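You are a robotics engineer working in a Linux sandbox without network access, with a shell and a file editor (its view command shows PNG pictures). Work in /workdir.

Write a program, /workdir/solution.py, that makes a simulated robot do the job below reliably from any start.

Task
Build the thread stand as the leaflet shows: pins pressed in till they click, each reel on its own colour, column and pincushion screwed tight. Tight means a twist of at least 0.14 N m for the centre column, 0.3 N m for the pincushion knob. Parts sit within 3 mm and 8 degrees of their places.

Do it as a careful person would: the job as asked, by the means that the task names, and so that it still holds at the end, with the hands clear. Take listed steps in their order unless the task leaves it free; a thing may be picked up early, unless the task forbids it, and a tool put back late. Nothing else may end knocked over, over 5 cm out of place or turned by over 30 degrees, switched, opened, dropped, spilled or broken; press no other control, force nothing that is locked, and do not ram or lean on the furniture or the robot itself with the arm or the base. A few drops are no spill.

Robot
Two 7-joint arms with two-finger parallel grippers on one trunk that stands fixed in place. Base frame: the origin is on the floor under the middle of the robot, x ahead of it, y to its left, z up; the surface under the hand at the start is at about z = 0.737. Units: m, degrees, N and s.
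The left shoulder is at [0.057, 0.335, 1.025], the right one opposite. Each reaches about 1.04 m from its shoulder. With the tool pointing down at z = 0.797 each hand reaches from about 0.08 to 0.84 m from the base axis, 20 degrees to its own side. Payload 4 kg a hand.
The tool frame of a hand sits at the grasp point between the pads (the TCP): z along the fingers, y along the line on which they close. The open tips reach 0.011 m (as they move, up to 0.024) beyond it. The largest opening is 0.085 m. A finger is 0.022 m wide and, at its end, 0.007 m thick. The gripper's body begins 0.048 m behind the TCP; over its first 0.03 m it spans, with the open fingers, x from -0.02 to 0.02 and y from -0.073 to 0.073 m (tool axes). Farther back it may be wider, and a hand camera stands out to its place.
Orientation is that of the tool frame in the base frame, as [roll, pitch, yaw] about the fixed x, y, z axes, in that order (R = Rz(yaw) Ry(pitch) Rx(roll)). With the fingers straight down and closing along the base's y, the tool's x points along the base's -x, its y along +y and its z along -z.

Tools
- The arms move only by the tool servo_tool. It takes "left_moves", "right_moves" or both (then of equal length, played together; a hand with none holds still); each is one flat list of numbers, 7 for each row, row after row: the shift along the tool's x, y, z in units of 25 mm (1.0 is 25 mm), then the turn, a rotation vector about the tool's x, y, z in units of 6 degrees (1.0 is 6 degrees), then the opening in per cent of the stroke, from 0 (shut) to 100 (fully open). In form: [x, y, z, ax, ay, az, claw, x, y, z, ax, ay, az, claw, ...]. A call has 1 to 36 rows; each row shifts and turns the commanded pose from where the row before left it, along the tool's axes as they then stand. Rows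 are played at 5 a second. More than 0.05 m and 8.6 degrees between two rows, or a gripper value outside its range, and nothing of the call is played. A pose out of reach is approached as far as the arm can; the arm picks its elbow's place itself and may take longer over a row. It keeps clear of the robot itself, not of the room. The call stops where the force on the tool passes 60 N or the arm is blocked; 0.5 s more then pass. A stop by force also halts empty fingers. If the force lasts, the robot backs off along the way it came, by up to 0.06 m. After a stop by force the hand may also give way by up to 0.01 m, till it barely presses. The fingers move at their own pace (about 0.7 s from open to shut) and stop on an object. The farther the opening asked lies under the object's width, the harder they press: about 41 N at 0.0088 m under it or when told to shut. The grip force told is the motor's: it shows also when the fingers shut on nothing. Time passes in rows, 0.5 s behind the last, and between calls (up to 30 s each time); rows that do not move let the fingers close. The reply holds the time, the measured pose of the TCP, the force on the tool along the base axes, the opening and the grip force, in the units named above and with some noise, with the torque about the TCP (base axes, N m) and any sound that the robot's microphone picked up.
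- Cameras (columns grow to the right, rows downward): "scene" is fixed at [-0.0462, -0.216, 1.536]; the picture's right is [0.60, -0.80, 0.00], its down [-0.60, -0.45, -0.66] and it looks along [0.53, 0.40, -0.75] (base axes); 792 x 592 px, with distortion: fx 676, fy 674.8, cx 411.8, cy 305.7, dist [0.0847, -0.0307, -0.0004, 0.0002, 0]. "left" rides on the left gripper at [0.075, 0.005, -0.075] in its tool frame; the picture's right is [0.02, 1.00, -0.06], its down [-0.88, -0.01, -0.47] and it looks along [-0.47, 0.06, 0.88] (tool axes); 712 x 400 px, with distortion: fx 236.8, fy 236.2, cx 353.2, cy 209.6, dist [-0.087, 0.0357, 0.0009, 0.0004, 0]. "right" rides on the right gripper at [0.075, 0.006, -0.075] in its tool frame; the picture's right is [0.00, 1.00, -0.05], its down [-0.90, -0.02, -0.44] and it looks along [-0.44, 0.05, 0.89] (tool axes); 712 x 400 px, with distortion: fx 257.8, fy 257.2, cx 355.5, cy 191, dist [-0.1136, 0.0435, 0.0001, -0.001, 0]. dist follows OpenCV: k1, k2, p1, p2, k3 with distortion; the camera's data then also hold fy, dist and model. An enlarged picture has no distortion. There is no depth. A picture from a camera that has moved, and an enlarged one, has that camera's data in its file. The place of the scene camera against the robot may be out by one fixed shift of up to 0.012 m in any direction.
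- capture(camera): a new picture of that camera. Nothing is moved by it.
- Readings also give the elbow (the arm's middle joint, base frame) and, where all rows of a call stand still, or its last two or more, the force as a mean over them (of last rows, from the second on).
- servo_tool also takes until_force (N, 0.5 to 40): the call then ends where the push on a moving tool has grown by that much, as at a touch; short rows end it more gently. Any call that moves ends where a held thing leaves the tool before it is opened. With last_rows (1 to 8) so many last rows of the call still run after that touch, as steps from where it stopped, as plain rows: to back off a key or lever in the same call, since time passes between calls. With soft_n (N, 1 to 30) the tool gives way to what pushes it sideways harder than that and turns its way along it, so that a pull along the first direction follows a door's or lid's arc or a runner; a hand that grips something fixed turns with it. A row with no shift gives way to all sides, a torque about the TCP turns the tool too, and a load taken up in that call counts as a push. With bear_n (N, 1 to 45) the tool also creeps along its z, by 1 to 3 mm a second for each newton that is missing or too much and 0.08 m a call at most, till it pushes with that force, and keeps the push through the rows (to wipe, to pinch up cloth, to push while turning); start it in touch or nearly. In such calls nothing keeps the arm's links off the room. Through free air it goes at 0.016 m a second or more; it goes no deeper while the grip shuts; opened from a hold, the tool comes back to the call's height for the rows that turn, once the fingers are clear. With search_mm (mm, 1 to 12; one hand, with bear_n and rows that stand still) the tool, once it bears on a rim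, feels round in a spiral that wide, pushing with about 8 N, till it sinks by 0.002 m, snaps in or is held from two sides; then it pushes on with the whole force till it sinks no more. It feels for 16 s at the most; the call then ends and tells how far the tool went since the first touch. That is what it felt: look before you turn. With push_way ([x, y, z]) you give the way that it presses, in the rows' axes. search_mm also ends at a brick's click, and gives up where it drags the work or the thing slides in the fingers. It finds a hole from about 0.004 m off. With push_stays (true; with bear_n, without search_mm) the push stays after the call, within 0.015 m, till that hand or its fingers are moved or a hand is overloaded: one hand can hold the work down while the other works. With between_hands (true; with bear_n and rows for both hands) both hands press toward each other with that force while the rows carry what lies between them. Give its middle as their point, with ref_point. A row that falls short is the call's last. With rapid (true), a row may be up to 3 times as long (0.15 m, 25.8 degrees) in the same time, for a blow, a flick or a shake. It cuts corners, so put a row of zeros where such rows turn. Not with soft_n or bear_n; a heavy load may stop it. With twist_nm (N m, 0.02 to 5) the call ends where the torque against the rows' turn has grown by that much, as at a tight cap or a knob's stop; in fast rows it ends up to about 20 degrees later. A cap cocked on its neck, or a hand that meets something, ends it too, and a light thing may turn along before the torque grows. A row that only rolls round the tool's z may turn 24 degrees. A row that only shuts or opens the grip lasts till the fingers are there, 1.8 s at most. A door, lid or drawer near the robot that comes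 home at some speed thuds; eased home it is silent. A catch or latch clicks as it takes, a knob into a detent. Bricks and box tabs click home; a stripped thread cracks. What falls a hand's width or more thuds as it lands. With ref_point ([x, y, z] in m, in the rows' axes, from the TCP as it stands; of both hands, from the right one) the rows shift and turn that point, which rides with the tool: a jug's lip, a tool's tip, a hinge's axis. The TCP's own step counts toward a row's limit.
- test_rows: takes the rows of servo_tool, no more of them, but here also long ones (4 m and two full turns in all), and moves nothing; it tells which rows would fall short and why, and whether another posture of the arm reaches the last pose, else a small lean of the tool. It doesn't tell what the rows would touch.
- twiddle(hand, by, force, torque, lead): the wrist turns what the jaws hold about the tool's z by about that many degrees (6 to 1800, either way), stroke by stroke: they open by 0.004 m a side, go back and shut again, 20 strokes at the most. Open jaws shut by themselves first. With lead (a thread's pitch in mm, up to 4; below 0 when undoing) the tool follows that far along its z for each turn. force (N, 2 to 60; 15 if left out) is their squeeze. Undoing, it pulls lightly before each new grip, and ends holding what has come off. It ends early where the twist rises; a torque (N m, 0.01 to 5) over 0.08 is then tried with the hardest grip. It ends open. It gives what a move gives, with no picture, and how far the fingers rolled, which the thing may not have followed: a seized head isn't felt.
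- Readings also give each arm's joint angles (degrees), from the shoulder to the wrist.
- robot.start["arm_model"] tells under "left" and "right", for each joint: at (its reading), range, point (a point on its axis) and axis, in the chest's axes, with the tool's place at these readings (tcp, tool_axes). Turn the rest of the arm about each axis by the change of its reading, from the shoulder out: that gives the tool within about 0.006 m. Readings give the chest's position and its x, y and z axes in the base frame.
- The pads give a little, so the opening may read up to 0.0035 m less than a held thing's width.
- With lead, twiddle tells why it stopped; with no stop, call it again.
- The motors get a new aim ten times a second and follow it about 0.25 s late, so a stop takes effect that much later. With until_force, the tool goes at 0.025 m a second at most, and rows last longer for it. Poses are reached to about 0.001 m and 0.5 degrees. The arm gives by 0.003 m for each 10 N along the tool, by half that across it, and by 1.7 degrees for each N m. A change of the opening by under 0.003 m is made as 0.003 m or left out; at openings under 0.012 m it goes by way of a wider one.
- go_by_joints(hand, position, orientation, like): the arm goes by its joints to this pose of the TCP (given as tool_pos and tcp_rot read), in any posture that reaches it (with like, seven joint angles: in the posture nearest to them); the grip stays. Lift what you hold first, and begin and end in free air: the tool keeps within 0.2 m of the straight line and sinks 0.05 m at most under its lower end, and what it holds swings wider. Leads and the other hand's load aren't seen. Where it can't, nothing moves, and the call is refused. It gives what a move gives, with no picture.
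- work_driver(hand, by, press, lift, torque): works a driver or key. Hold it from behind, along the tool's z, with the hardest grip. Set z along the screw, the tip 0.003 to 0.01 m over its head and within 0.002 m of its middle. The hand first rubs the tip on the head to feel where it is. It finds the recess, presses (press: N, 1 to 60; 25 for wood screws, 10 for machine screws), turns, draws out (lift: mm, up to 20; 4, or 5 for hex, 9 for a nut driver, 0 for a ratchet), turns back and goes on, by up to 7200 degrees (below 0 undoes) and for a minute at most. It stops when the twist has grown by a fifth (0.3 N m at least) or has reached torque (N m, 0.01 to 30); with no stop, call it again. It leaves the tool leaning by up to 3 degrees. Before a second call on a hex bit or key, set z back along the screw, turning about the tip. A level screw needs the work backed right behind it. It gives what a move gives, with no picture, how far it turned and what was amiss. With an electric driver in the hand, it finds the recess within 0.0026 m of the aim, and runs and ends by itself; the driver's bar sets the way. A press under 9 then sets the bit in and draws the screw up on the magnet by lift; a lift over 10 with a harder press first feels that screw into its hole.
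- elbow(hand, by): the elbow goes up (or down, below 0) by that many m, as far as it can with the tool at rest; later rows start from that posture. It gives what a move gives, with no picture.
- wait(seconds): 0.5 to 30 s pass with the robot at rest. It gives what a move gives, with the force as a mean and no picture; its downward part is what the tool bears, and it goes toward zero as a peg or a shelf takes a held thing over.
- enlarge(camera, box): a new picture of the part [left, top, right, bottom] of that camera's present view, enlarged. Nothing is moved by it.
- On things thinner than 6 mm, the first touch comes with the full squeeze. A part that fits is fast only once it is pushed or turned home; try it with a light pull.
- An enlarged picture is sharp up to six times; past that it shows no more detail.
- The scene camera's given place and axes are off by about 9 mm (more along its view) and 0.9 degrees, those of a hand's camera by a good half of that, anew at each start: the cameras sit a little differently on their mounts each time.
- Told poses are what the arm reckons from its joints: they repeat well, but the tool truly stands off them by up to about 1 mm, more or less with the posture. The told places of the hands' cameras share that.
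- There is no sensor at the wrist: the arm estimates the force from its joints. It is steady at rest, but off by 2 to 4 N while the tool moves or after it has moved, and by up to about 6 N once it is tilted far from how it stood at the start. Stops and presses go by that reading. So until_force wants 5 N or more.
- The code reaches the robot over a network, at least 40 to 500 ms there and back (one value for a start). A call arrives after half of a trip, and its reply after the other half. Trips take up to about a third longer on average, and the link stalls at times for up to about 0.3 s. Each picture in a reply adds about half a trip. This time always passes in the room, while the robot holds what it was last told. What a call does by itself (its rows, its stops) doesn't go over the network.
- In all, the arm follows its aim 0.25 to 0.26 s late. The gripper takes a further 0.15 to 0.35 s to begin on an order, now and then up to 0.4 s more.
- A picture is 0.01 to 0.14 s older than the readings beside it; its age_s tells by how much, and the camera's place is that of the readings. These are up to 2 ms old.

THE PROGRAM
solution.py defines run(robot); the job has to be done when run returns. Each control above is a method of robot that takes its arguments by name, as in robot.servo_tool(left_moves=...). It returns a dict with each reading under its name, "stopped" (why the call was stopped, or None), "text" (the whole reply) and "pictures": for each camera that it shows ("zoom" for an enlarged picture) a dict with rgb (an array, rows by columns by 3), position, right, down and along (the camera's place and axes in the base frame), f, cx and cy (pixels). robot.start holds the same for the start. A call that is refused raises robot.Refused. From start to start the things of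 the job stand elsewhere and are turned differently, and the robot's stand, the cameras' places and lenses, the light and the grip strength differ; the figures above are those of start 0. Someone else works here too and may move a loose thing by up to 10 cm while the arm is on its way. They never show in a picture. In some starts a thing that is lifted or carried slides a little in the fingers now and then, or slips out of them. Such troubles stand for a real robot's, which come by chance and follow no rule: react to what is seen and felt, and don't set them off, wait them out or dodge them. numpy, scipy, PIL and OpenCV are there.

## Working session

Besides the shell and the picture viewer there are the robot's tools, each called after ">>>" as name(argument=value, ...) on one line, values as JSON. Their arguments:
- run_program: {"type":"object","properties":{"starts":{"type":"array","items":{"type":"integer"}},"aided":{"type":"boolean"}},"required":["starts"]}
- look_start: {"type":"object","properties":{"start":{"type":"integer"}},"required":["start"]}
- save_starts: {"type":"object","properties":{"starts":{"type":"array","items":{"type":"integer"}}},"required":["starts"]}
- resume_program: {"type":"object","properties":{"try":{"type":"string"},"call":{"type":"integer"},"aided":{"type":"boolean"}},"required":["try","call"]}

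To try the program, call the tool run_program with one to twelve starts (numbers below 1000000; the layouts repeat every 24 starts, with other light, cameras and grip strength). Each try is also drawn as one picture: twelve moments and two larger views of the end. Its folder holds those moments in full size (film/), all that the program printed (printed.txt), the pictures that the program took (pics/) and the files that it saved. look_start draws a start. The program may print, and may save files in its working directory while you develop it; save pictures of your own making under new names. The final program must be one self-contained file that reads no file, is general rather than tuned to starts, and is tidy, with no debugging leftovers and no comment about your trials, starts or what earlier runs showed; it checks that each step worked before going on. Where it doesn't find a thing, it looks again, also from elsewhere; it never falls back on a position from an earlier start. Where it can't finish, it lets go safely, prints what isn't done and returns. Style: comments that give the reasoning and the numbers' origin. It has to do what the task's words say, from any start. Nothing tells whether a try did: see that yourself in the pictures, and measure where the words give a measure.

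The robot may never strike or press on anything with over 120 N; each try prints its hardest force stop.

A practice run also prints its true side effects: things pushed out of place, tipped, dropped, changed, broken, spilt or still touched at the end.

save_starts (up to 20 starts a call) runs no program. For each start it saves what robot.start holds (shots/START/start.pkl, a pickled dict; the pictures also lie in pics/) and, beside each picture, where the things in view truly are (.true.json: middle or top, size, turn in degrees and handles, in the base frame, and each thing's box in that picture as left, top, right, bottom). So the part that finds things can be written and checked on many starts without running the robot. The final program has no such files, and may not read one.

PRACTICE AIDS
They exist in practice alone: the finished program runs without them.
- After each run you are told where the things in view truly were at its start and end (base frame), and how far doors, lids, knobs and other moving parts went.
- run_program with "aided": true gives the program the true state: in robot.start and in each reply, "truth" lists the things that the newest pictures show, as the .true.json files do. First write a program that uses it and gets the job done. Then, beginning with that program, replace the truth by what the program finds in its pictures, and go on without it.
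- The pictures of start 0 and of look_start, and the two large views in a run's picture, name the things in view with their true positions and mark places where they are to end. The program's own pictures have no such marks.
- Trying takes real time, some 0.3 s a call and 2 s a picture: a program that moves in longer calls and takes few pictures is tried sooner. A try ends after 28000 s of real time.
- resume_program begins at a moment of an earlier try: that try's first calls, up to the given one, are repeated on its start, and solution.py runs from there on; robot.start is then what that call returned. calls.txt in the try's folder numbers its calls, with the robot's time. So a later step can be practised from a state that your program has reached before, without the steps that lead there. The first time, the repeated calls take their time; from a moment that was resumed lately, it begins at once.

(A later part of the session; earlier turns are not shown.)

```bash
cd /workdir && cat src/d_view.py src/f_mat.py
```

```text
# ---------------------------------------------------------------- pictures

def camera_axes(picture):
    return Rotation.from_matrix(np.stack([picture[k] for k in ("right", "down", "along")], 1)).as_matrix()


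def sample(image, pixels):
    """The image at these (column, row) places, a 2-D array of them; 0 outside."""
    return cv2.remap(image, np.ascontiguousarray(pixels, np.float32), None, cv2.INTER_LINEAR)


def table_grid(z, step):
    """Points at height z over all that the arms can reach of the table."""
    x, y = np.meshgrid(np.arange(0.1, 0.92, step), np.arange(-0.8, 0.9, step), indexing="ij")
    return np.stack([x, y, np.full_like(x, z)], -1)


class View:
    """An enlarged picture of a hand's camera, which is a plain pinhole picture."""

    def __init__(self, arm, picture):
        self.arm, self.tcp, self.tool, self.gap = arm, arm.position, arm.axes, arm.gap
        self.rgb = np.ascontiguousarray(picture["rgb"], np.uint8)
        self.smooth = cv2.GaussianBlur(np.float32(self.rgb), (0, 0), 0.8)
        self.f = picture["f"]
        self.centre = np.array([picture["cx"], picture["cy"]]) - 0.5    # counted from pixel middles
        self.told_eye, self.told_axes = np.array(picture["position"]), camera_axes(picture)
        self.correct()

    def pose(self, error):
        """The camera's place and axes if its mount is off by `error` (mm and degrees)."""
        return (self.told_eye + self.told_axes @ error[:3] * MM,
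                self.told_axes @ Rotation.from_rotvec(error[3:], degrees=True).as_matrix())

    def correct(self):
        """Takes on the arm's calibration and marks the pixels that the fingers leave free."""
        self.eye, self.axes = self.pose(self.arm.mount_error)
        self.fields = {}
        self.free = np.pad(np.ones(np.subtract(self.rgb.shape[:2], 8), np.uint8), 4)
        for box in corners(finger_boxes(self.gap)):
            hull = cv2.convexHull(self.project(self.tcp + box @ self.tool.T).astype(np.int32))
            cv2.fillConvexPoly(self.free, hull, 0)

    def project(self, points):
        rays = (points - self.eye) @ self.axes
        return rays[..., :2] / np.maximum(rays[..., 2:], 1e-3) * self.f + self.centre

    def project_shifted(self, points, shifts):
        """As `project`, for each point after each shift. The searches spend most of their time here."""
        lens = self.axes @ [[self.f, 0, 0], [0, self.f, 0], [*self.centre, 1]]
        u, v, depth = map(np.add.outer, np.float32(shifts @ lens).T, np.float32((points - self.eye) @ lens).T)
        np.maximum(depth, 1e-3, out=depth)
        return u / depth, v / depth

    def shows(self, points):
        return sample(self.free, self.project(points)[None])[0] > 0

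    def pixel_size(self, point):
        return float((point - self.eye) @ self.axes[:, 2] / self.f)

    def plan(self, grid):
        """The picture laid out on a grid of points, and which of them it shows."""
        pixels = self.project(grid)
        return sample(self.rgb, pixels), sample(self.free, pixels)

    def edge_field(self, width):
        """Which way the edges run, as cosine and sine of twice their angle, and where it is free.

        An edge counts by how it stands out from its surroundings: the faint one of a grey
        bobbin on the grey mat counts in full, the table's grain hardly.
        """
        if width not in self.fields:
            image = cv2.GaussianBlur(np.float32(self.rgb), (0, 0), 0.7 * width) * width
            dx, dy = cv2.Sobel(image, -1, 1, 0) / 8, cv2.Sobel(image, -1, 0, 1) / 8
            xx, yy, xy = (cv2.GaussianBlur(p.sum(2), (0, 0), width) for p in (dx * dx, dy * dy, dx * dy))
            grain = cv2.medianBlur(np.uint8(np.minimum(8 * np.sqrt(xx + yy), 255)), 51) / 8
            strength = np.float32(self.free / (xx + yy + 3 + 2 * grain ** 2))
            self.fields[width] = np.dstack([(yy - xx) * strength, -2 * xy * strength, self.free])
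        return self.fields[width]

    def edge_offsets(self, points, across, reach):
        """How far `across` from each point the likeliest edge lies, and whether there is one."""
        if len(points) == 0:
            return np.zeros(0), np.zeros(0, bool)
        pitch = self.pixel_size(points.mean(0)) / 2
        ticks = pitch * np.arange(-int(reach / pitch) - 2, int(reach / pitch) + 3)
        lines = sample(self.smooth, self.project(points[:, None] + across[:, None] * ticks[:, None]))
        slope = np.linalg.norm(lines[:, 2:] - lines[:, :-2], axis=2)
        before, peak, after, ticks = slope[:, :-2], slope[:, 1:-1], slope[:, 2:], ticks[2:-2]
        merit = peak * ((peak > before) & (peak >= after)) * np.exp(-(ticks / reach) ** 2)
        best = np.arange(len(points)), merit.argmax(1)
        summit = 0.5 * (before - after)[best] / np.minimum((before - 2 * peak + after)[best], -1e-6)
        return ticks[best[1]] + summit * pitch, (merit[best] > 2) & self.shows(points)


def common_marks(views, z):
    """Marks (wood grain, holes, corners) found in two views: both views' numbers and rays."""
    grid = table_grid(z, MM)
    plans = []
    for view in views:
        # Laid out on the table, all views show a mark the same way up and the same size.
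        rgb, shown = view.plan(grid)
        grey = cv2.cvtColor(rgb, cv2.COLOR_RGB2GRAY).astype(np.float32)
        grey -= cv2.GaussianBlur(grey, (0, 0), 15)
        grey /= np.sqrt(cv2.GaussianBlur(grey ** 2, (0, 0), 15)) + 4
        shown &= np.linalg.norm(grid - view.eye, axis=-1) < 1.6 * (view.eye[2] - z)
        plans.append((np.uint8(np.clip(128 + 50 * grey, 0, 255)), cv2.erode(shown, np.ones((41, 41)))))
    pairs, rays = [], []
    for i, j in itertools.combinations(range(len(views)), 2):
        (first, first_shown), (second, second_shown) = plans[i], plans[j]
        here = cv2.goodFeaturesToTrack(first, 60, 0.02, 10, mask=first_shown & second_shown, blockSize=7)
        if here is None:
            continue
        there, found, _ = cv2.calcOpticalFlowPyrLK(first, second, here, None, winSize=(15, 15), maxLevel=2)
        back = cv2.calcOpticalFlowPyrLK(second, first, there, None, winSize=(15, 15), maxLevel=2)[0]
        sure = (found[:, 0] > 0) & (np.linalg.norm(back - here, axis=2)[:, 0] < 0.3)
        for a, b in zip(here[sure, 0], there[sure, 0]):
            patches = cv2.getRectSubPix(first, (15, 15), a), cv2.getRectSubPix(second, (15, 15), b)
            if cv2.matchTemplate(*patches, cv2.TM_CCOEFF_NORMED)[0, 0] > 0.88:
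                pairs.append((i, j))
                rays.append([unit(grid[0, 0] + np.r_[cell[::-1], 0] * MM - view.eye) @ view.axes
                             for view, cell in ((views[i], a), (views[j], b))])
    return np.array(pairs), np.array(rays)


def calibrate(arm, views, z):
    """Finds the error of the camera's mount: with the right one, the two rays to a mark meet."""
    pairs, rays = common_marks(views, z)
    if len(pairs) < 40:
        raise Failure(f"the {arm.side} camera sees too little to be calibrated")

    def misses(error):
        eyes, axes = (np.array(x)[pairs] for x in zip(*(view.pose(error) for view in views)))
        a, b = np.einsum("nkij,nkj->kni", axes, rays)
        return ((eyes[:, 1] - eyes[:, 0]) * unit(np.cross(a, b))).sum(1) / MM

    error = arm.mount_error
    for slack in (8.0, 3.0, 1.0, 0.3):      # mm: from the mount's likely error down to half a pixel
        error = least_squares(misses, error, loss="cauchy", f_scale=slack).x
    if np.median(abs(misses(error))) > 1.0:
        raise Failure(f"the {arm.side} camera's pictures do not agree with each other")
    arm.mount_error = error
    for view in views:
        view.correct()


# ---------------------------------------------------------------- the mat

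def warmth(rgb):
    """Red over blue as a logarithm: near 0 on the grey mat, over 0.5 on wood, in light or shade."""
    rgb = np.float32(rgb) + 4
    return np.log(rgb[..., 0] / rgb[..., 2])


class Mat:
    """The grey mat on its board: the frame of the work place, and what is fixed on it."""

    STEP = 0.003
    THICK = 0.009
    MARGIN = 0.010      # bare board round the grey

    def __init__(self, views, z):
        grid = table_grid(z, self.STEP)
        ahead = (abs(grid[..., 0] - 0.47) < 0.1) & (abs(grid[..., 1] - 0.08) < 0.3)
        greys, seen = 0, 0
        for arm in {view.arm for view in views}:    # each camera has its own colour cast
            plans = [view.plan(grid) for view in views if view.arm is arm]
            warm = np.array([cv2.blur(warmth(rgb), (3, 3)) for rgb, _ in plans])
            shown = np.array([mask > 0 for _, mask in plans])
            greys = greys + (shown & (warm < np.percentile(warm[shown & ahead], 20) + 0.27)).sum(0)
            seen = seen + shown.sum(0)
        # Opening cuts the bridges that grey parts on the edge make to the room's floor.
        wide = cv2.morphologyEx(np.uint8(greys > seen / 2), cv2.MORPH_OPEN, np.ones((11, 11), np.uint8))
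        patches = cv2.connectedComponents(wide, connectivity=4)[1]
        sizes = np.bincount(patches[ahead & (wide > 0)], minlength=2)
        if sizes.max() * self.STEP ** 2 < 0.015:
            raise Failure("the mat is not to be seen")
        contours = cv2.findContours(np.uint8(patches == sizes.argmax()), cv2.RETR_EXTERNAL, cv2.CHAIN_APPROX_NONE)[0]
        border = grid[contours[0][:, 0, 1], contours[0][:, 0, 0]]
        middle, size, turn = cv2.minAreaRect(np.float32(border[:, :2]))

        def misfit(rectangle):
            self.middle, self.half, self.turn = at_height(rectangle, z), rectangle[2:4], rectangle[4]
            self.axes = Rotation.from_euler("z", self.turn, degrees=True).as_matrix()
            return self.outside(border) + self.STEP / 2

        misfit(least_squares(misfit, [*middle, *np.sort(size) / 2, wrap(turn, 90)], loss="cauchy", f_scale=0.003).x)
        # What hides the mat from every side stands on it.
        self.covered = grid[(self.outside(grid) < -0.006) & (seen >= 2) & (greys == 0)]

    def point(self, back, left, up=0.0):
        return self.middle + np.stack(np.broadcast_arrays(back, left, up), -1) @ self.axes.T

    def outside(self, points):
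        """How far the points lie outside the grey."""
        return (abs(((points - self.middle) @ self.axes)[..., :2]) - self.half).max(-1)

    def ground(self, step):
        """A grid of points on the mat and on the table round it, short of the leaflet."""
        deep, long = self.half
        backs = np.arange(-deep - 0.06, deep + 0.03, step)
        grid = self.point(backs[:, None], np.arange(-long - 0.17, long + 0.17, step))
        grid[self.outside(grid) > self.MARGIN + 0.003, 2] -= self.THICK
        return grid

    def surroundings(self):
        """Points to keep away from: the leaflet, which leans back behind the mat, and the wall on the left."""
        deep, long = self.half
        up = np.arange(0, 0.6, 0.025)[:, None]
        leaflet = self.point(deep + 0.03 + 0.35 * up[:13], np.arange(-0.38, 0.38, 0.025), up[:13])
        wall = self.point(np.arange(-0.4, 0.5, 0.025), long + 0.18, up)
        return np.vstack([leaflet.reshape(-1, 3), wall.reshape(-1, 3)])
```

```bash
cd /workdir && cat src/e_parts.py
```

```text
# ---------------------------------------------------------------- the parts and their outlines

COLOURS = ("red", "orange", "yellow", "green", "blue", "purple")    # the rings, anticlockwise
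HOLES = 64 * heading(60 * np.arange(6))[:, :2]
CHANCE = 0.1        # support that an outline may find where there is nothing
PEGS = 37 * heading(72 * np.arange(5))[:, :2]


class Shape:
    """A kind of part, in mm as measured from close pictures. A set differs by one common scale.

    drums: cylinders (radius, bottom, top[, x, y]); marks: circles (radius, height[, x, y]);
    dome: a flattened ball (radius, bottom, top);
    period: the turn after which it looks the same, if its turn shows at all;
    tips, waist: over its foot, where the finger tips end and where the pads bear;
    mouth: how far over its seat it first meets the hole, pin or stud;
    rest: how far over its seat it stops at most, once it has found the way on;
    sure: the support from which an outline is taken for this part.
    """

    def __init__(self, name, drums, marks=(), dome=None, period=0, reversible=False,
                 tips=0, waist=0, mouth=0, rest=3, sure=0.4):
        self.name, self.period, self.sure, self.reversible = name, period, sure, reversible
        self.tips, self.waist, self.mouth, self.rest = tips * MM, waist * MM, mouth * MM, rest * MM
        self.drums = np.array([(*drum, 0, 0)[:5] for drum in drums]) * MM
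        self.marks = np.array([(*mark, 0, 0)[:4] for mark in marks]).reshape(-1, 4) * MM
        self.radius, self.height = self.drums[:, 0].max(), max([*self.drums[:, 2], *self.marks[:, 1]])
        # Rows of `rims`: a point, the way outward there, and -1 on a bottom rim, 1 on a top rim.
        circles = [(r, z, x, y, end) for r, *ends, x, y in self.drums for z, end in zip(ends, (-1, 1))]
        self.rims = np.array([[*([x, y, z] + r * out), *out, end]
                              for r, z, x, y, end in circles + [(*mark, 0) for mark in self.marks]
                              for out in spokes(np.sqrt(r / MM) * 7)])
        skin = [np.zeros(3)]
        for r, bottom, top, x, y in self.drums:
            skin += [[x, y, z] + r * spokes(6 + r / MM) for z in [*np.arange(top, bottom, -0.007), bottom]]
            skin += [[x, y, top] + inner * spokes(6 + inner / MM) for inner in np.arange(0, r, 0.008)]
        self.dome = None
        if dome:
            r, bottom, top = np.array(dome) * MM
            self.dome = UP * (top + bottom) / 2, np.array([r, r, (top - bottom) / 2])
            skin += [self.dome[0] + self.dome[1] * unit(spokes(20) + slope * UP) for slope in (0, 0.5, 1.2, 4)]
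        self.skin = np.vstack(skin)


DISC = Shape("disc", [(90, 3, 20.8)])
BASE = Shape("base", [(90, 3, 20.8), (3.7, 24, 35.2)],
             [(r, 24, *hole) for hole in HOLES for r in (10.86, 21)], period=60)
COLUMN = Shape("column", [(12.8, 0.9, 13), (12.6, 22, 70), (12.8, 78.8, 84.7), (3.6, 85, 122.7)],
               tips=60, waist=64, mouth=12, rest=7.5, sure=0.42)
PIN = Shape("pin", [(3.0, 1.1, 61)], [(1.95, 0), (1.95, 62)],
            tips=35, waist=45, mouth=12, rest=9, sure=0.3, reversible=True)
REEL = Shape("reel", [(15, 0.5, 2.5), (14.3, 2.7, 41), (15, 41, 43.5)], [(3.7, 0), (3.7, 44)],
             tips=20, waist=31, mouth=50, sure=0.55, reversible=True)
TIER = Shape("tier", [(49.8, 1, 7.6), (16.9, 8, 27.8), *[(2.5, 8, 22, *peg) for peg in PEGS]], [(4.55, 27.9)],
             period=72, tips=15, waist=22, mouth=39, sure=0.35)
BOBBIN = Shape("bobbin", [(10.45, 0.4, 0.8), (9.8, 0.8, 10.5), (10.3, 10.9, 11.3)], [(3.17, 0), (3.17, 11.35)],
               tips=2.2, waist=8, mouth=14.5, sure=0.42, reversible=True)
CUSHION = Shape("pincushion", [(21.9, 0.8, 13.3), (13, 17, 33)], [(4.3, 0), (21.2, 14.3), (6.3, 38.9)],
                dome=(22.3, 9, 39.1), tips=4, waist=12, mouth=9.7, rest=9, sure=0.5)


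def laden_tier(count):
    """The tier and that many bobbins as one shape: they show its turn far better than its thin pegs."""
    bobbins = [BOBBIN.drums / MM + [0, 8, 8, *peg] for peg in PEGS[:count]]
    return Shape("tier", np.vstack([TIER.drums / MM, *bobbins]), period=TIER.period, sure=TIER.sure)


class Part:
    """A shape at a place: `foot` is the middle of its underside, axes[:, 2] its axis."""

    def __init__(self, shape, foot, scale, axes=np.eye(3), colour=None):
        self.shape, self.foot, self.scale, self.axes = shape, np.array(foot, float), scale, axes
        self.colour, self.name = colour, f"{colour or ''} {shape.name}".strip()
        self.radius, self.height = shape.radius * scale, shape.height * scale
        self.axis, self.turn = axes[:, 2], bearing(axes[:, 0])
        self.middle = self.foot + self.axis * self.height / 2
        self.tilt = np.degrees(np.arccos(np.clip(self.axis[2], -1, 1)))
        self.sure = shape.sure if self.tilt < 30 else max(0.85 * shape.sure, 0.36)

    @property
    def width(self):
        """Its width where the pads bear."""
        return 2 * self.scale * max(r for r, _, top, *_ in self.shape.drums if top > self.shape.waist)

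    @property
    def skin(self):
        return self.place(self.shape.skin)

    def place(self, local):
        return self.foot + self.scale * np.asarray(local) @ self.axes.T

    def local(self, points):
        return (points - self.foot) @ self.axes / self.scale

    def moved(self, shift=0.0, turn=(0, 0, 0), grow=0.0):
        """The part shifted, and turned about its foot by a rotation vector in radians."""
        axes = Rotation.from_rotvec(turn).as_matrix() @ self.axes
        return Part(self.shape, self.foot + shift, self.scale * (1 + grow), axes, self.colour)

    def carried(self, origin, axes, new_origin, new_axes):
        """The part after riding along with a frame."""
        turn = new_axes @ np.linalg.inv(axes)       # with the transpose, rounding errors would triple each time
        return Part(self.shape, new_origin + turn @ (self.foot - origin), self.scale, turn @ self.axes, self.colour)

    def reversed(self):
        """The same body, with its other end taken for the foot."""
        return Part(self.shape, 2 * self.middle - self.foot, self.scale, self.axes * [1, -1, -1], self.colour)

    def matches(self, other):
        """Whether the two are the same shape in much the same pose."""
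        return (self.shape is other.shape and apart(self.middle, other.middle) < 0.004
                and abs(self.axis @ other.axis) > 0.98)

    def overlaps(self, other):
        """Whether the other part's core runs through this one."""
        core = self.local(other.place(np.outer([0.3, 0.5, 0.7], UP) * other.shape.height))[:, None]
        drums = self.shape.drums
        beside = np.linalg.norm(core[..., :2] - drums[:, 3:], axis=-1) - drums[:, 0]
        beyond = np.maximum(drums[:, 1] - core[..., 2], core[..., 2] - drums[:, 2])
        return ((beside < 0.7 * other.radius) & (beyond < 0.5 * min(other.radius, other.height / 2))).any()

    def hides(self, points, eye):
        """Which of the points lie behind this part, seen from the eye."""
        drums = self.shape.drums
        start = self.local(points)[:, None]
        way = self.local(eye) - start + 1e-9
        aside = start[..., :2] - drums[:, 3:]
        ends = np.sort([(drums[:, k] - start[..., 2]) / way[..., 2] for k in (1, 2)], axis=0)
        nearest = -(aside * way[..., :2]).sum(-1) / (way[..., :2] ** 2).sum(-1)
        nearest = np.clip(nearest, np.maximum(ends[0], 0), ends[1])
        passes = np.linalg.norm(aside + nearest[..., None] * way[..., :2], axis=-1)
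        hidden = ((ends[1] > 1e-3) & (passes < drums[:, 0] - 0.1 * MM)).any(1)
        if self.shape.dome:
            centre, radii = self.shape.dome
            start, way = (start[:, 0] - centre) / radii, unit(way[:, 0] / radii)
            hidden |= np.linalg.norm(start - way * np.minimum((start * way).sum(1), 0)[:, None], axis=1) < 0.99
        return hidden

    def outline(self, eye, others=()):
        """Points on the edges that the eye sees, and the edges' directions there."""
        rims, seen_from = self.shape.rims, self.local(eye)
        # A rim is outline where only one of the two faces that meet in it is turned to the eye.
        sight = seen_from - rims[:, :3]
        rims = rims[(sight * rims[:, 3:6]).sum(1) * sight[:, 2] * rims[:, 6] <= 0]
        points, ways = [rims[:, :3]], [rims[:, [4, 3, 5]] * [-1, 1, 0]]
        for r, bottom, top, x, y in self.shape.drums:
            away = apart(seen_from, (x, y))
            if away > r:
                # A flank gets the more points, the less it is foreshortened.
                count = int((top - bottom) / 0.0025 * away / np.linalg.norm(seen_from - top * UP))
                heights = np.linspace(bottom, top, count + 2)[1:-1, None] * UP
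                for side in (-1, 1):
                    out = heading(bearing(seen_from[:2] - (x, y)) + side * np.degrees(np.arccos(r / away)))
                    points.append([x, y, 0] + r * out + heights)
                    ways.append(np.tile(UP, (count, 1)))
        if self.shape.dome:     # stretched to a unit ball, it shows a circle
            centre, radii = self.shape.dome
            sight = (seen_from - centre) / radii
            ring = Rotation.align_vectors([sight], [UP])[0].apply(spokes(32))
            points.append(centre + radii * (sight / (sight @ sight) + ring * np.sqrt(abs(1 - 1 / (sight @ sight)))))
            ways.append(unit(radii * np.cross(sight, ring)))
        points, ways = self.place(np.vstack(points)), np.vstack(ways) @ self.axes.T
        seen = ~np.any([part.hides(points, eye) for part in (self, *others)], axis=0)
        return points[seen], ways[seen]


def support(part, views, shifts=np.zeros((1, 3)), blur=MM, others=()):
    """How well the views show the part's outline after each of the shifts: 0 by chance, 1 at best."""
    total, weight = np.zeros((2, len(shifts)))
    for view in views:
        points, ways = part.outline(view.eye, others)
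        if len(points) == 0:
            continue
        along = view.project(points + 1e-4 * ways) - view.project(points)
        angle = 2 * np.arctan2(along[:, 1], along[:, 0])
        field = view.edge_field(max(1, round(blur / view.pixel_size(part.middle))))
        found = cv2.remap(field, *view.project_shifted(points, shifts), cv2.INTER_LINEAR).reshape(len(shifts), -1)
        total += found @ np.float32(heading(np.degrees(angle))).ravel() / len(points)
        weight += found @ np.float32(np.tile(UP, len(points))) / len(points)
    return total / np.maximum(weight, min(2.5, 0.4 * len(views)))


def run_ons(part):
    """Shifts at which support counts against a fallen part: a board's edge may look like it, but runs on."""
    if not 30 < part.tilt < 150:
        return []
    along, across = part.axis, unit(np.cross(part.axis, UP))
    if part.height < 2 * part.radius:
        along, across = across, along
    length = max(part.height, 2 * part.radius)
    return [way * length * along + side * MM * across for way in (-1, 1) for side in (-0.7, 0, 0.7)]


def score(part, views, others=()):
    """The support for a fitted part. Much blur would wash a pin's faint edges out."""
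    shifts = np.array([np.zeros(3), *run_ons(part)])
    here, *beyond = support(part, views, shifts, min(0.5 * MM, part.radius / 12), others)
    return here - max([CHANCE, *beyond]) + CHANCE


def nudge(part, views, shifts, others=()):
    """The part after that shift which gives it the most support."""
    return part.moved(shifts[support(part, views, shifts, min(MM, part.radius / 6), others).argmax()])


def fit(part, views, reach, free, others=(), frame=np.eye(3)):
    """The part moved so that its outline lies on the views' edges, which are within `reach`.

    `free` tells how far it may well be off: by three shifts (mm) and three turns (degrees)
    in the axes of `frame`, and in size (per cent).
    """
    spread = np.array(free) * ([MM] * 3 + [np.pi / 180] * 3 + [0.01])
    state, fitted = np.zeros(7), part
    for window in reach * np.array([1, 1, 0.7, 0.5, 0.35, 0.25, 0.15, 0, 0]):
        rows, misses, noises = [], [], []
        for view in views:
            points, ways = fitted.outline(view.eye, others)
            across = unit(np.cross(ways, points - view.eye))
            near = max(window, 2.5 * view.pixel_size(fitted.middle), 0.6 * MM)
            miss, found = view.edge_offsets(points, across, near)
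            lever = points - fitted.foot
            rows.append(np.c_[across @ frame, np.cross(lever, across) @ frame, (lever * across).sum(1)][found])
            misses.append(miss[found])
            noises.append(np.full(found.sum(), near / 4))
        rows, misses, noises = np.vstack(rows) * spread, np.hstack(misses), np.hstack(noises)
        step = np.zeros(7)
        for _ in range(4):      # least squares with Cauchy weights against stray edges
            weights = 1 / (noises ** 2 + (misses - rows @ step) ** 2)
            step = np.linalg.solve(rows.T * weights @ rows + np.eye(7), rows.T * weights @ misses - state)
        state += step
        change = state * spread
        fitted = part.moved(frame @ change[:3], frame @ change[3:6], change[6])
    return fitted


def scan(poses, views, grid, least):
    """Tries each pose, given over the origin, at each point of the grid. Returns the hits, best first."""
    tile, step = 20, apart(grid[0, 0], grid[0, 1])
    scores = np.zeros((len(poses), *grid.shape[:2]), np.float32)
    for i, j in itertools.product(*(range(0, n, tile) for n in grid.shape[:2])):
        # Within a tile the part is seen from much the same side, so one outline serves.
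        cells = grid[i:i + tile, j:j + tile]
        centre = cells.mean((0, 1))
        near = nearest_views(views, centre + poses[0].middle)
        for k, pose in enumerate(poses):
            found = support(pose.moved(centre), near, cells.reshape(-1, 3) - centre, step / 2.5)
            scores[k, i:i + tile, j:j + tile] = found.reshape(cells.shape[:2])
    to_cells = np.array([grid[1, 0] - grid[0, 0], grid[0, 1] - grid[0, 0]])[:, :2] / step ** 2
    for pose, found in zip(poses, scores):
        beyond = [ndimage.shift(found, to_cells @ shift[:2], order=1) for shift in run_ons(pose)]
        found -= np.max(beyond, axis=0, initial=CHANCE) - CHANCE
    best = scores.max(0)
    peaks = np.argwhere((best == ndimage.maximum_filter(best, 5)) & (best > least))
    peaks = sorted(peaks, key=lambda peak: -best[tuple(peak)])
    return [poses[scores[:, i, j].argmax()].moved(grid[i, j]) for i, j in peaks]


def nearest_views(views, point):
    """The eight nearest views, as far as possible of those that show the point or its surroundings."""
    around = point + 0.02 * spokes(4)
    return sorted(views, key=lambda view: (not view.shows(around).any(), np.linalg.norm(view.eye - point)))[:8]


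def settle(part, views, reach, free, others=(), frame=np.eye(3)):
    """Fits a roughly placed part, its turn included. Returns it with its score."""
    part = fit(part, views, reach, free, others, frame)
    if part.shape.period:
        half = part.shape.period // 2
        turns = [part.moved(turn=part.axis * np.radians(angle)) for angle in range(-half, half, 3)]
        part = max(turns, key=lambda turned: support(turned, views, others=others)[0])
        part = fit(part, views, reach, free, others, frame)
    return part, score(part, views, others)
```

```bash
cd /workdir && cat src/g_bench.py
```

```text
# ---------------------------------------------------------------- the bench: what is where

RING_HUES = np.array([5, 25, 46, 120, 225, 276])    # of COLOURS, roughly; reels are matched to the hues seen
TABLE = 0.737       # its rough height, to aim the first looks; the true one is measured at the base
OVER_STAND = 0.215  # at this height the open hand clears the finished stand (176 mm)
RACK = 0.018        # height of the rack that the pins come in
KIT = {TIER: 1, CUSHION: 1, COLUMN: 1, REEL: 6, BOBBIN: 5, PIN: 6}     # big ones first: they explain more edges


def hue(points, views, screens):
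    """The hue of a surface, from those of its points that the views show."""
    seen = [np.zeros((1, 3))]
    for view in views:
        free = view.shows(points) & ~np.any([part.hides(points, view.eye) for part in screens], axis=0)
        seen.append(sample(view.smooth, view.project(points)[None])[0][free])
    return float(cv2.cvtColor(np.float32([[np.median(np.vstack(seen), 0)]]), cv2.COLOR_RGB2HSV)[0, 0, 0])


def tilted_poses(shape, scale, tilt):
    """The part tilted in every direction. It lies with its middle, or leans with its low edge, on the origin."""
    span = 1 if tilt == 0 else 180 if tilt == 90 and shape.reversible else 360
    poses = []
    for way in np.arange(0, span, 8 if shape.height > 0.05 else 20):
        pose = Part(shape, np.zeros(3), scale).moved(turn=heading(way + 90) * np.radians(tilt))
        lowest = min(pose.skin, key=lambda point: point[2])
        poses.append(pose.moved(-(lowest if tilt % 90 else at_height(pose.middle, lowest[2]))))
    if shape is CUSHION and tilt == 0:      # on its head it has much the same outline
        poses.append(poses[0].reversed())
    return poses


def leans(shape):
    """The tilts at which a part may lean on something, 7 mm apart at its far end; the flattest first."""
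    step = np.degrees(0.007 / max(shape.height, 2 * shape.radius))
    slopes = np.arange(step, 85, step)[:10]
    return slopes if shape.height < 2 * shape.radius else 90 - slopes


class Bench:
    """Knows where everything stands, and moves the hands about without touching it."""

    def __init__(self, robot):
        self.arms = [Arm(robot, "left"), Arm(robot, "right")]
        self.mat = self.base = self.hues = None
        self.loose, self.built = [], []
        self.doubted = []       # parts that no close look has confirmed
        self.fixtures = np.zeros((0, 3))
        self.mishaps = 0        # since the last part was fitted

    def first_look(self):
        """Finds the mat, calibrates the cameras over it and takes stock."""
        z = TABLE + Mat.THICK
        self.mat = self.mat or Mat(self.overview(), z)
        views = self.survey()
        for arm in 2 * self.arms:   # more marks match the second time
            calibrate(arm, [view for view in views if view.arm is arm], z)
        self.find_base(views)
        self.mat = Mat(views, self.base.foot[2])
        self.find_loose(views)
        # What covers the mat and is no part is the pins' rack or the like.
        covered = self.mat.covered
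        for part in [self.base, *self.loose]:
            if part.shape is not PIN:
                covered = covered[np.linalg.norm((covered - part.middle)[:, :2], axis=1) > part.radius + 0.01]
        self.fixtures = np.vstack([covered + height * UP for height in (RACK / 3, RACK)])

    @property
    def sidestep(self):
        """When a step fails repeatedly, each look round is taken from another place."""
        return 0.03 * heading(110 * self.mishaps) * (self.mishaps > 1)

    def overview(self):
        """Views of the whole table, from high up before each shoulder."""
        views = []
        for yaw, pitch in ((-155, 15), (-90, -15)):
            for arm in self.arms:
                arm.move([0.44, 0.31 * arm.outward, TABLE + 0.32] + self.sidestep, yaw * arm.outward, pitch)
            views += [arm.look(arm.position + 0.3 * arm.axes[:, 2], 0.3) for arm in self.arms]
        return views

    def survey(self):
        """Each camera looks over its half of the mat from four sides, at various pitches."""
        views = []
        for arm in self.arms:
            self.make_way(arm)
            lefts = [0.40, 0.24, 0.08]
            for yaw, back, pitches in ((-180, -0.05, (10, 0, 15)), (-90, 0, (-10, 15, 0)),
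                                       (0, 0.02, (0, 15, -5)), (90, 0, (15, 0, -10))):
                for left, pitch in zip(lefts, pitches):
                    position = self.mat.point(back, left * arm.outward, OVER_STAND) + self.sidestep
                    ahead = bearing(position - arm.shoulder)
                    turn = ahead + np.clip(self.mat.turn + yaw * arm.outward - ahead, -150, 150)
                    if arm.reaches(position, turn, pitch):
                        self.travel(arm, position, turn, pitch, WIDEST)
                        views.append(arm.look(arm.position + arm.axes @ [0.03, 0, 0.21], 0.16))
                lefts.reverse()
        return views

    def look_round(self, arm):
        """Three views of the stand, from all round."""
        views = []
        for yaw in bearing(self.base.foot - arm.shoulder) + np.array([-110, 0, 110]):
            position = self.base.foot + 0.02 * heading(yaw) + 0.25 * UP
            while not arm.reaches(position, yaw):
                position += 0.1 * (self.park_place(arm) - position)
            self.travel(arm, position, yaw, opening=WIDEST)
            views.append(arm.look(self.base.foot + 0.06 * UP, 0.1))
        return views

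    def find_base(self, views):
        """Finds the big disc with six rings, and which ring is the red one."""
        sizes = [self.base.scale] if self.base else (0.94, 1.0)
        discs = [Part(DISC, [0, 0, z], size) for size in sizes for z in ([0] if self.base else (-0.007, 0.007))]
        guesses = [Part(BASE, disc.foot, disc.scale) for disc in scan(discs, views, self.mat.ground(0.006), 0.15)[:3]]
        free, found = (9, 9, 9, 0, 0, 3, 5), []
        if self.base:
            guesses = [self.base, *(self.base.moved(at_height(guess.foot - self.base.foot, 0)) for guess in guesses)]
            free = (9, 9, 0, 0, 0, 3, 0)
        for guess, reach in itertools.product(guesses, (0.003, 0.008)):
            near = nearest_views(views, guess.middle)
            base = settle(guess, near, reach, free, self.built_on(guess))[0]
            hues = [hue(base.place(([*hole, 24] + 18 * spokes(24)) * MM), views, [base, *self.built_on(base)])
                    for hole in HOLES]
            red = min(range(6), key=lambda k: abs(wrap(np.roll(hues, -k) - RING_HUES)).sum())
            base = base.moved(turn=UP * np.radians(60 * red))
            found.append((score(base, near, self.built_on(base)), base, np.roll(hues, -red)))
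        merit, base, hues = max(found, key=lambda hit: hit[0], default=(0, None, None))
        log("base", base, base and base.turn, merit, hues)
        if merit < 0.3:
            raise Failure("the base is not to be seen")
        if not self.base:
            self.hues = hues
        self.base, self.built = base, self.built_on(base)
        if tier := self.fitted(TIER):
            self.remeasure(tier, nearest_views(views, tier.middle))

    def built_on(self, base):
        """What has been built so far, were the base to stand there."""
        return [part.carried(self.base.foot, self.base.axes, base.foot, base.axes) for part in self.built]

    def fitted(self, shape):
        return next((part for part in self.built if part.shape is shape), None)

    def remeasure(self, bearer, views, *newcomer):
        """Brings the place and turn of the base or the tier up to date, with all that is on it."""
        body, others = bearer, [*self.near(bearer), *newcomer]
        if bearer.shape is TIER:
            bobbins = [part for part in self.built + list(newcomer)
                       if part.shape is BOBBIN and part.foot[2] < bearer.middle[2]]
            body = Part(laden_tier(len(bobbins)), bearer.foot, bearer.scale, bearer.axes)
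            others = [part for part in others if part not in bobbins]
        found, merit = settle(nudge(body, views, square(0.015), others), views, 0.002, (3, 3, 0, 0, 0, 3, 0), others)
        log("  sight", found.foot - bearer.foot, wrap(found.turn - self.base.turn), merit)
        if merit < bearer.shape.sure:
            raise Failure(f"the {bearer.name} is not where it was")
        self.base, *self.built = [part.carried(bearer.foot, bearer.axes, found.foot, found.axes)
                                  if part.foot[2] >= bearer.foot[2] else part for part in [self.base, *self.built]]

    def find_loose(self, views, in_work=None, begun=None):
        """Finds the parts that are still to go on: where they were, else upright, on their side or leaning."""
        before, self.loose = self.loose, [begun] if begun else []
        found = self.examine(before, views)
        for shape, tilt in [*itertools.product(KIT, [0]), *itertools.product(KIT, [90]),
                            *((shape, tilt) for shape in KIT for tilt in leans(shape))]:
            self.collect(found, 1)      # what is doubted has to wait till all its rivals are known
            if self.missing(shape):
                ground = self.ground(np.clip(shape.radius / 6, 0.002, 0.005), shape is in_work)
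                hits = scan(tilted_poses(shape, self.base.scale, tilt), views, ground, 0.6 * shape.sure)
                found += self.examine(hits, views, self.missing(shape) + 12)
        self.collect(found, 0.3)        # even a faint likeness is worth a close look
        reels = [part for part in self.loose if part.shape is REEL]
        thread = np.vstack([14.5 * spokes(16) + z * UP for z in (14, 22, 30)]) * MM
        hues = np.array([hue(reel.place(thread), views, [self.base, *self.built, *self.loose]) for reel in reels])
        for k, colour in zip(*linear_sum_assignment(wrap(hues[:, None] - self.hues) ** 2)):
            self.replace(reels[k], Part(REEL, reels[k].foot, reels[k].scale, reels[k].axes, COLOURS[colour]))

    def missing(self, shape):
        held = [arm.load for arm in self.arms if arm.load]
        return KIT[shape] - sum(part.shape is shape for part in self.built + self.loose + held)

    def ground(self, step, dropped):
        """A grid of points on what a part may rest on: table, mat and rack; if it was dropped, base and tier too."""
        grid = self.mat.ground(step)
        grid[KDTree(self.fixtures).query(grid + RACK * UP)[0] < 0.003, 2] += RACK
        for part, height in ((self.base, 24), (self.fitted(TIER), 8)):
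            if part and dropped:
                on_it = np.linalg.norm((grid - part.foot)[..., :2], axis=-1) < part.radius
                grid[on_it, 2] = part.place(height * MM * UP)[2]
        return grid

    def examine(self, hits, views, most=None):
        """Fits the hits that nothing known explains. Returns each with a measure of trust, over 1 if it is sure."""
        hits = [hit for hit in hits if not any(part.overlaps(hit) for part in [self.base, *self.built, *self.loose])]
        found = [settle(hit, nearest_views(views, hit.middle), 0.003, (3, 3, 3, 3, 3, 3, 0), self.near(hit))
                 for hit in hits[:most]]
        return [(part, merit / part.sure * 0.7 ** sum(map(part.matches, self.doubted))) for part, merit in found]

    def collect(self, found, least):
        """Adds the most trusted parts to the stock, as many as are missing."""
        for part, trust in sorted(found, key=lambda hit: -hit[1]):
            if trust > least and self.missing(part.shape) and not any(other.overlaps(part) for other in self.loose):
                log("collect", part, trust)
                self.loose.append(part)

    def replace(self, old, new):
        self.loose = [part for part in self.loose if part is not old] + ([new] if new else [])

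    def near(self, part, but=None):
        """The other parts that may hide this one or be in the hand's way."""
        return [other for other in [self.base, *self.built, *self.loose]
                if other not in (part, but) and apart(other.middle, part.middle) < 0.12 + other.radius]

    def obstacles(self, but=None):
        parts = [part for part in [self.base, *self.built, *self.loose] if part not in (None, but)]
        return np.vstack([self.fixtures, *(part.skin for part in parts)])

    def travel(self, arm, position, yaw, pitch=0.0, opening=None):
        """Goes up, across and down to the pose."""
        if not arm.load:
            arm.untangle()
        old_yaw, old_pitch, _ = arm.attitude()
        if abs(arm.unwound(yaw, position) - old_yaw) > 30:      # a wrist that turns while it is bent far may flip over
            if abs(old_pitch) > 20:
                self.cross(arm, arm.aim, old_yaw, 0, opening)
            if abs(pitch) > 20:
                self.cross(arm, position, yaw, 0, opening)
        self.cross(arm, position, yaw, pitch, opening)
        if arm.aim[2] > position[2] + 1.5 * MM:
            arm.move(position, stride=0.025)

    def cross(self, arm, position, yaw, pitch, opening):
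        """Goes up and across to over the pose, no higher than is needed to clear everything."""
        before, after = arm.attitude()[:2], np.array([arm.unwound(yaw, position), pitch])
        boxes = [*finger_boxes(arm.gap), *finger_boxes(opening or arm.gap), *BODY_BOXES]
        if arm.load:
            boxes.append([arm.load.skin.min(0), arm.load.skin.max(0)])
        obstacles, z = self.obstacles(), max(arm.aim[2], position[2])
        # A loose part may have been moved into the way, so longer moves pass over the tallest.
        tallest = max([0.01, *(part.height for part in self.loose if apart(arm.aim, position) > 0.01)])
        for t in np.linspace(0, 1, 3 + int(apart(arm.aim, position) / 0.02 + abs(after - before).max() / 12)):
            axes, at = tool_axes(*(before + t * (after - before))), arm.aim + t * (position - arm.aim)
            z = max(z, self.mat.middle[2] + tallest + 0.01 - (corners(np.array(boxes)) @ axes[2]).min())
            close = obstacles[np.linalg.norm((obstacles - at)[:, :2], axis=1) < 0.15 + 0.3 * apart(axes[:, 2], UP)]
            while box_distance((close - at_height(at, z)) @ axes, boxes) < 0.015:
                z += 0.01
        if z > arm.aim[2] + MM:
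            arm.move(at_height(arm.aim, z), stride=0.025)
        arm.opening = opening or arm.opening
        arm.swing(at_height(position, z), yaw, pitch)

    def park_place(self, arm):
        """High over the arm's own end of the mat, which leaves the middle to the other arm."""
        return np.array([0.44, arm.outward * max(0.42, 0.36 + arm.outward * self.mat.middle[1]),
                         self.mat.middle[2] + 0.28])

    def park(self, arm):
        if np.linalg.norm(arm.aim - self.park_place(arm)) > 0.02:
            self.travel(arm, self.park_place(arm), 0.0)

    def make_way(self, arm):
        self.park(self.other(arm))

    def other(self, arm):
        return self.arms[arm is self.arms[0]]

    def can_go(self, arm, position, yaw, pitch):
        """Whether the arm can work at that pose, and over it, while the other one is parked."""
        wrist = position - arm.hand * tool_axes(yaw, pitch)[:, 2]
        return (min(apart(at, self.park_place(self.other(arm))) for at in (position, wrist)) > 0.26
                and all(arm.reaches(position + lift * UP, yaw, pitch) for lift in (0, 0.12)))
```

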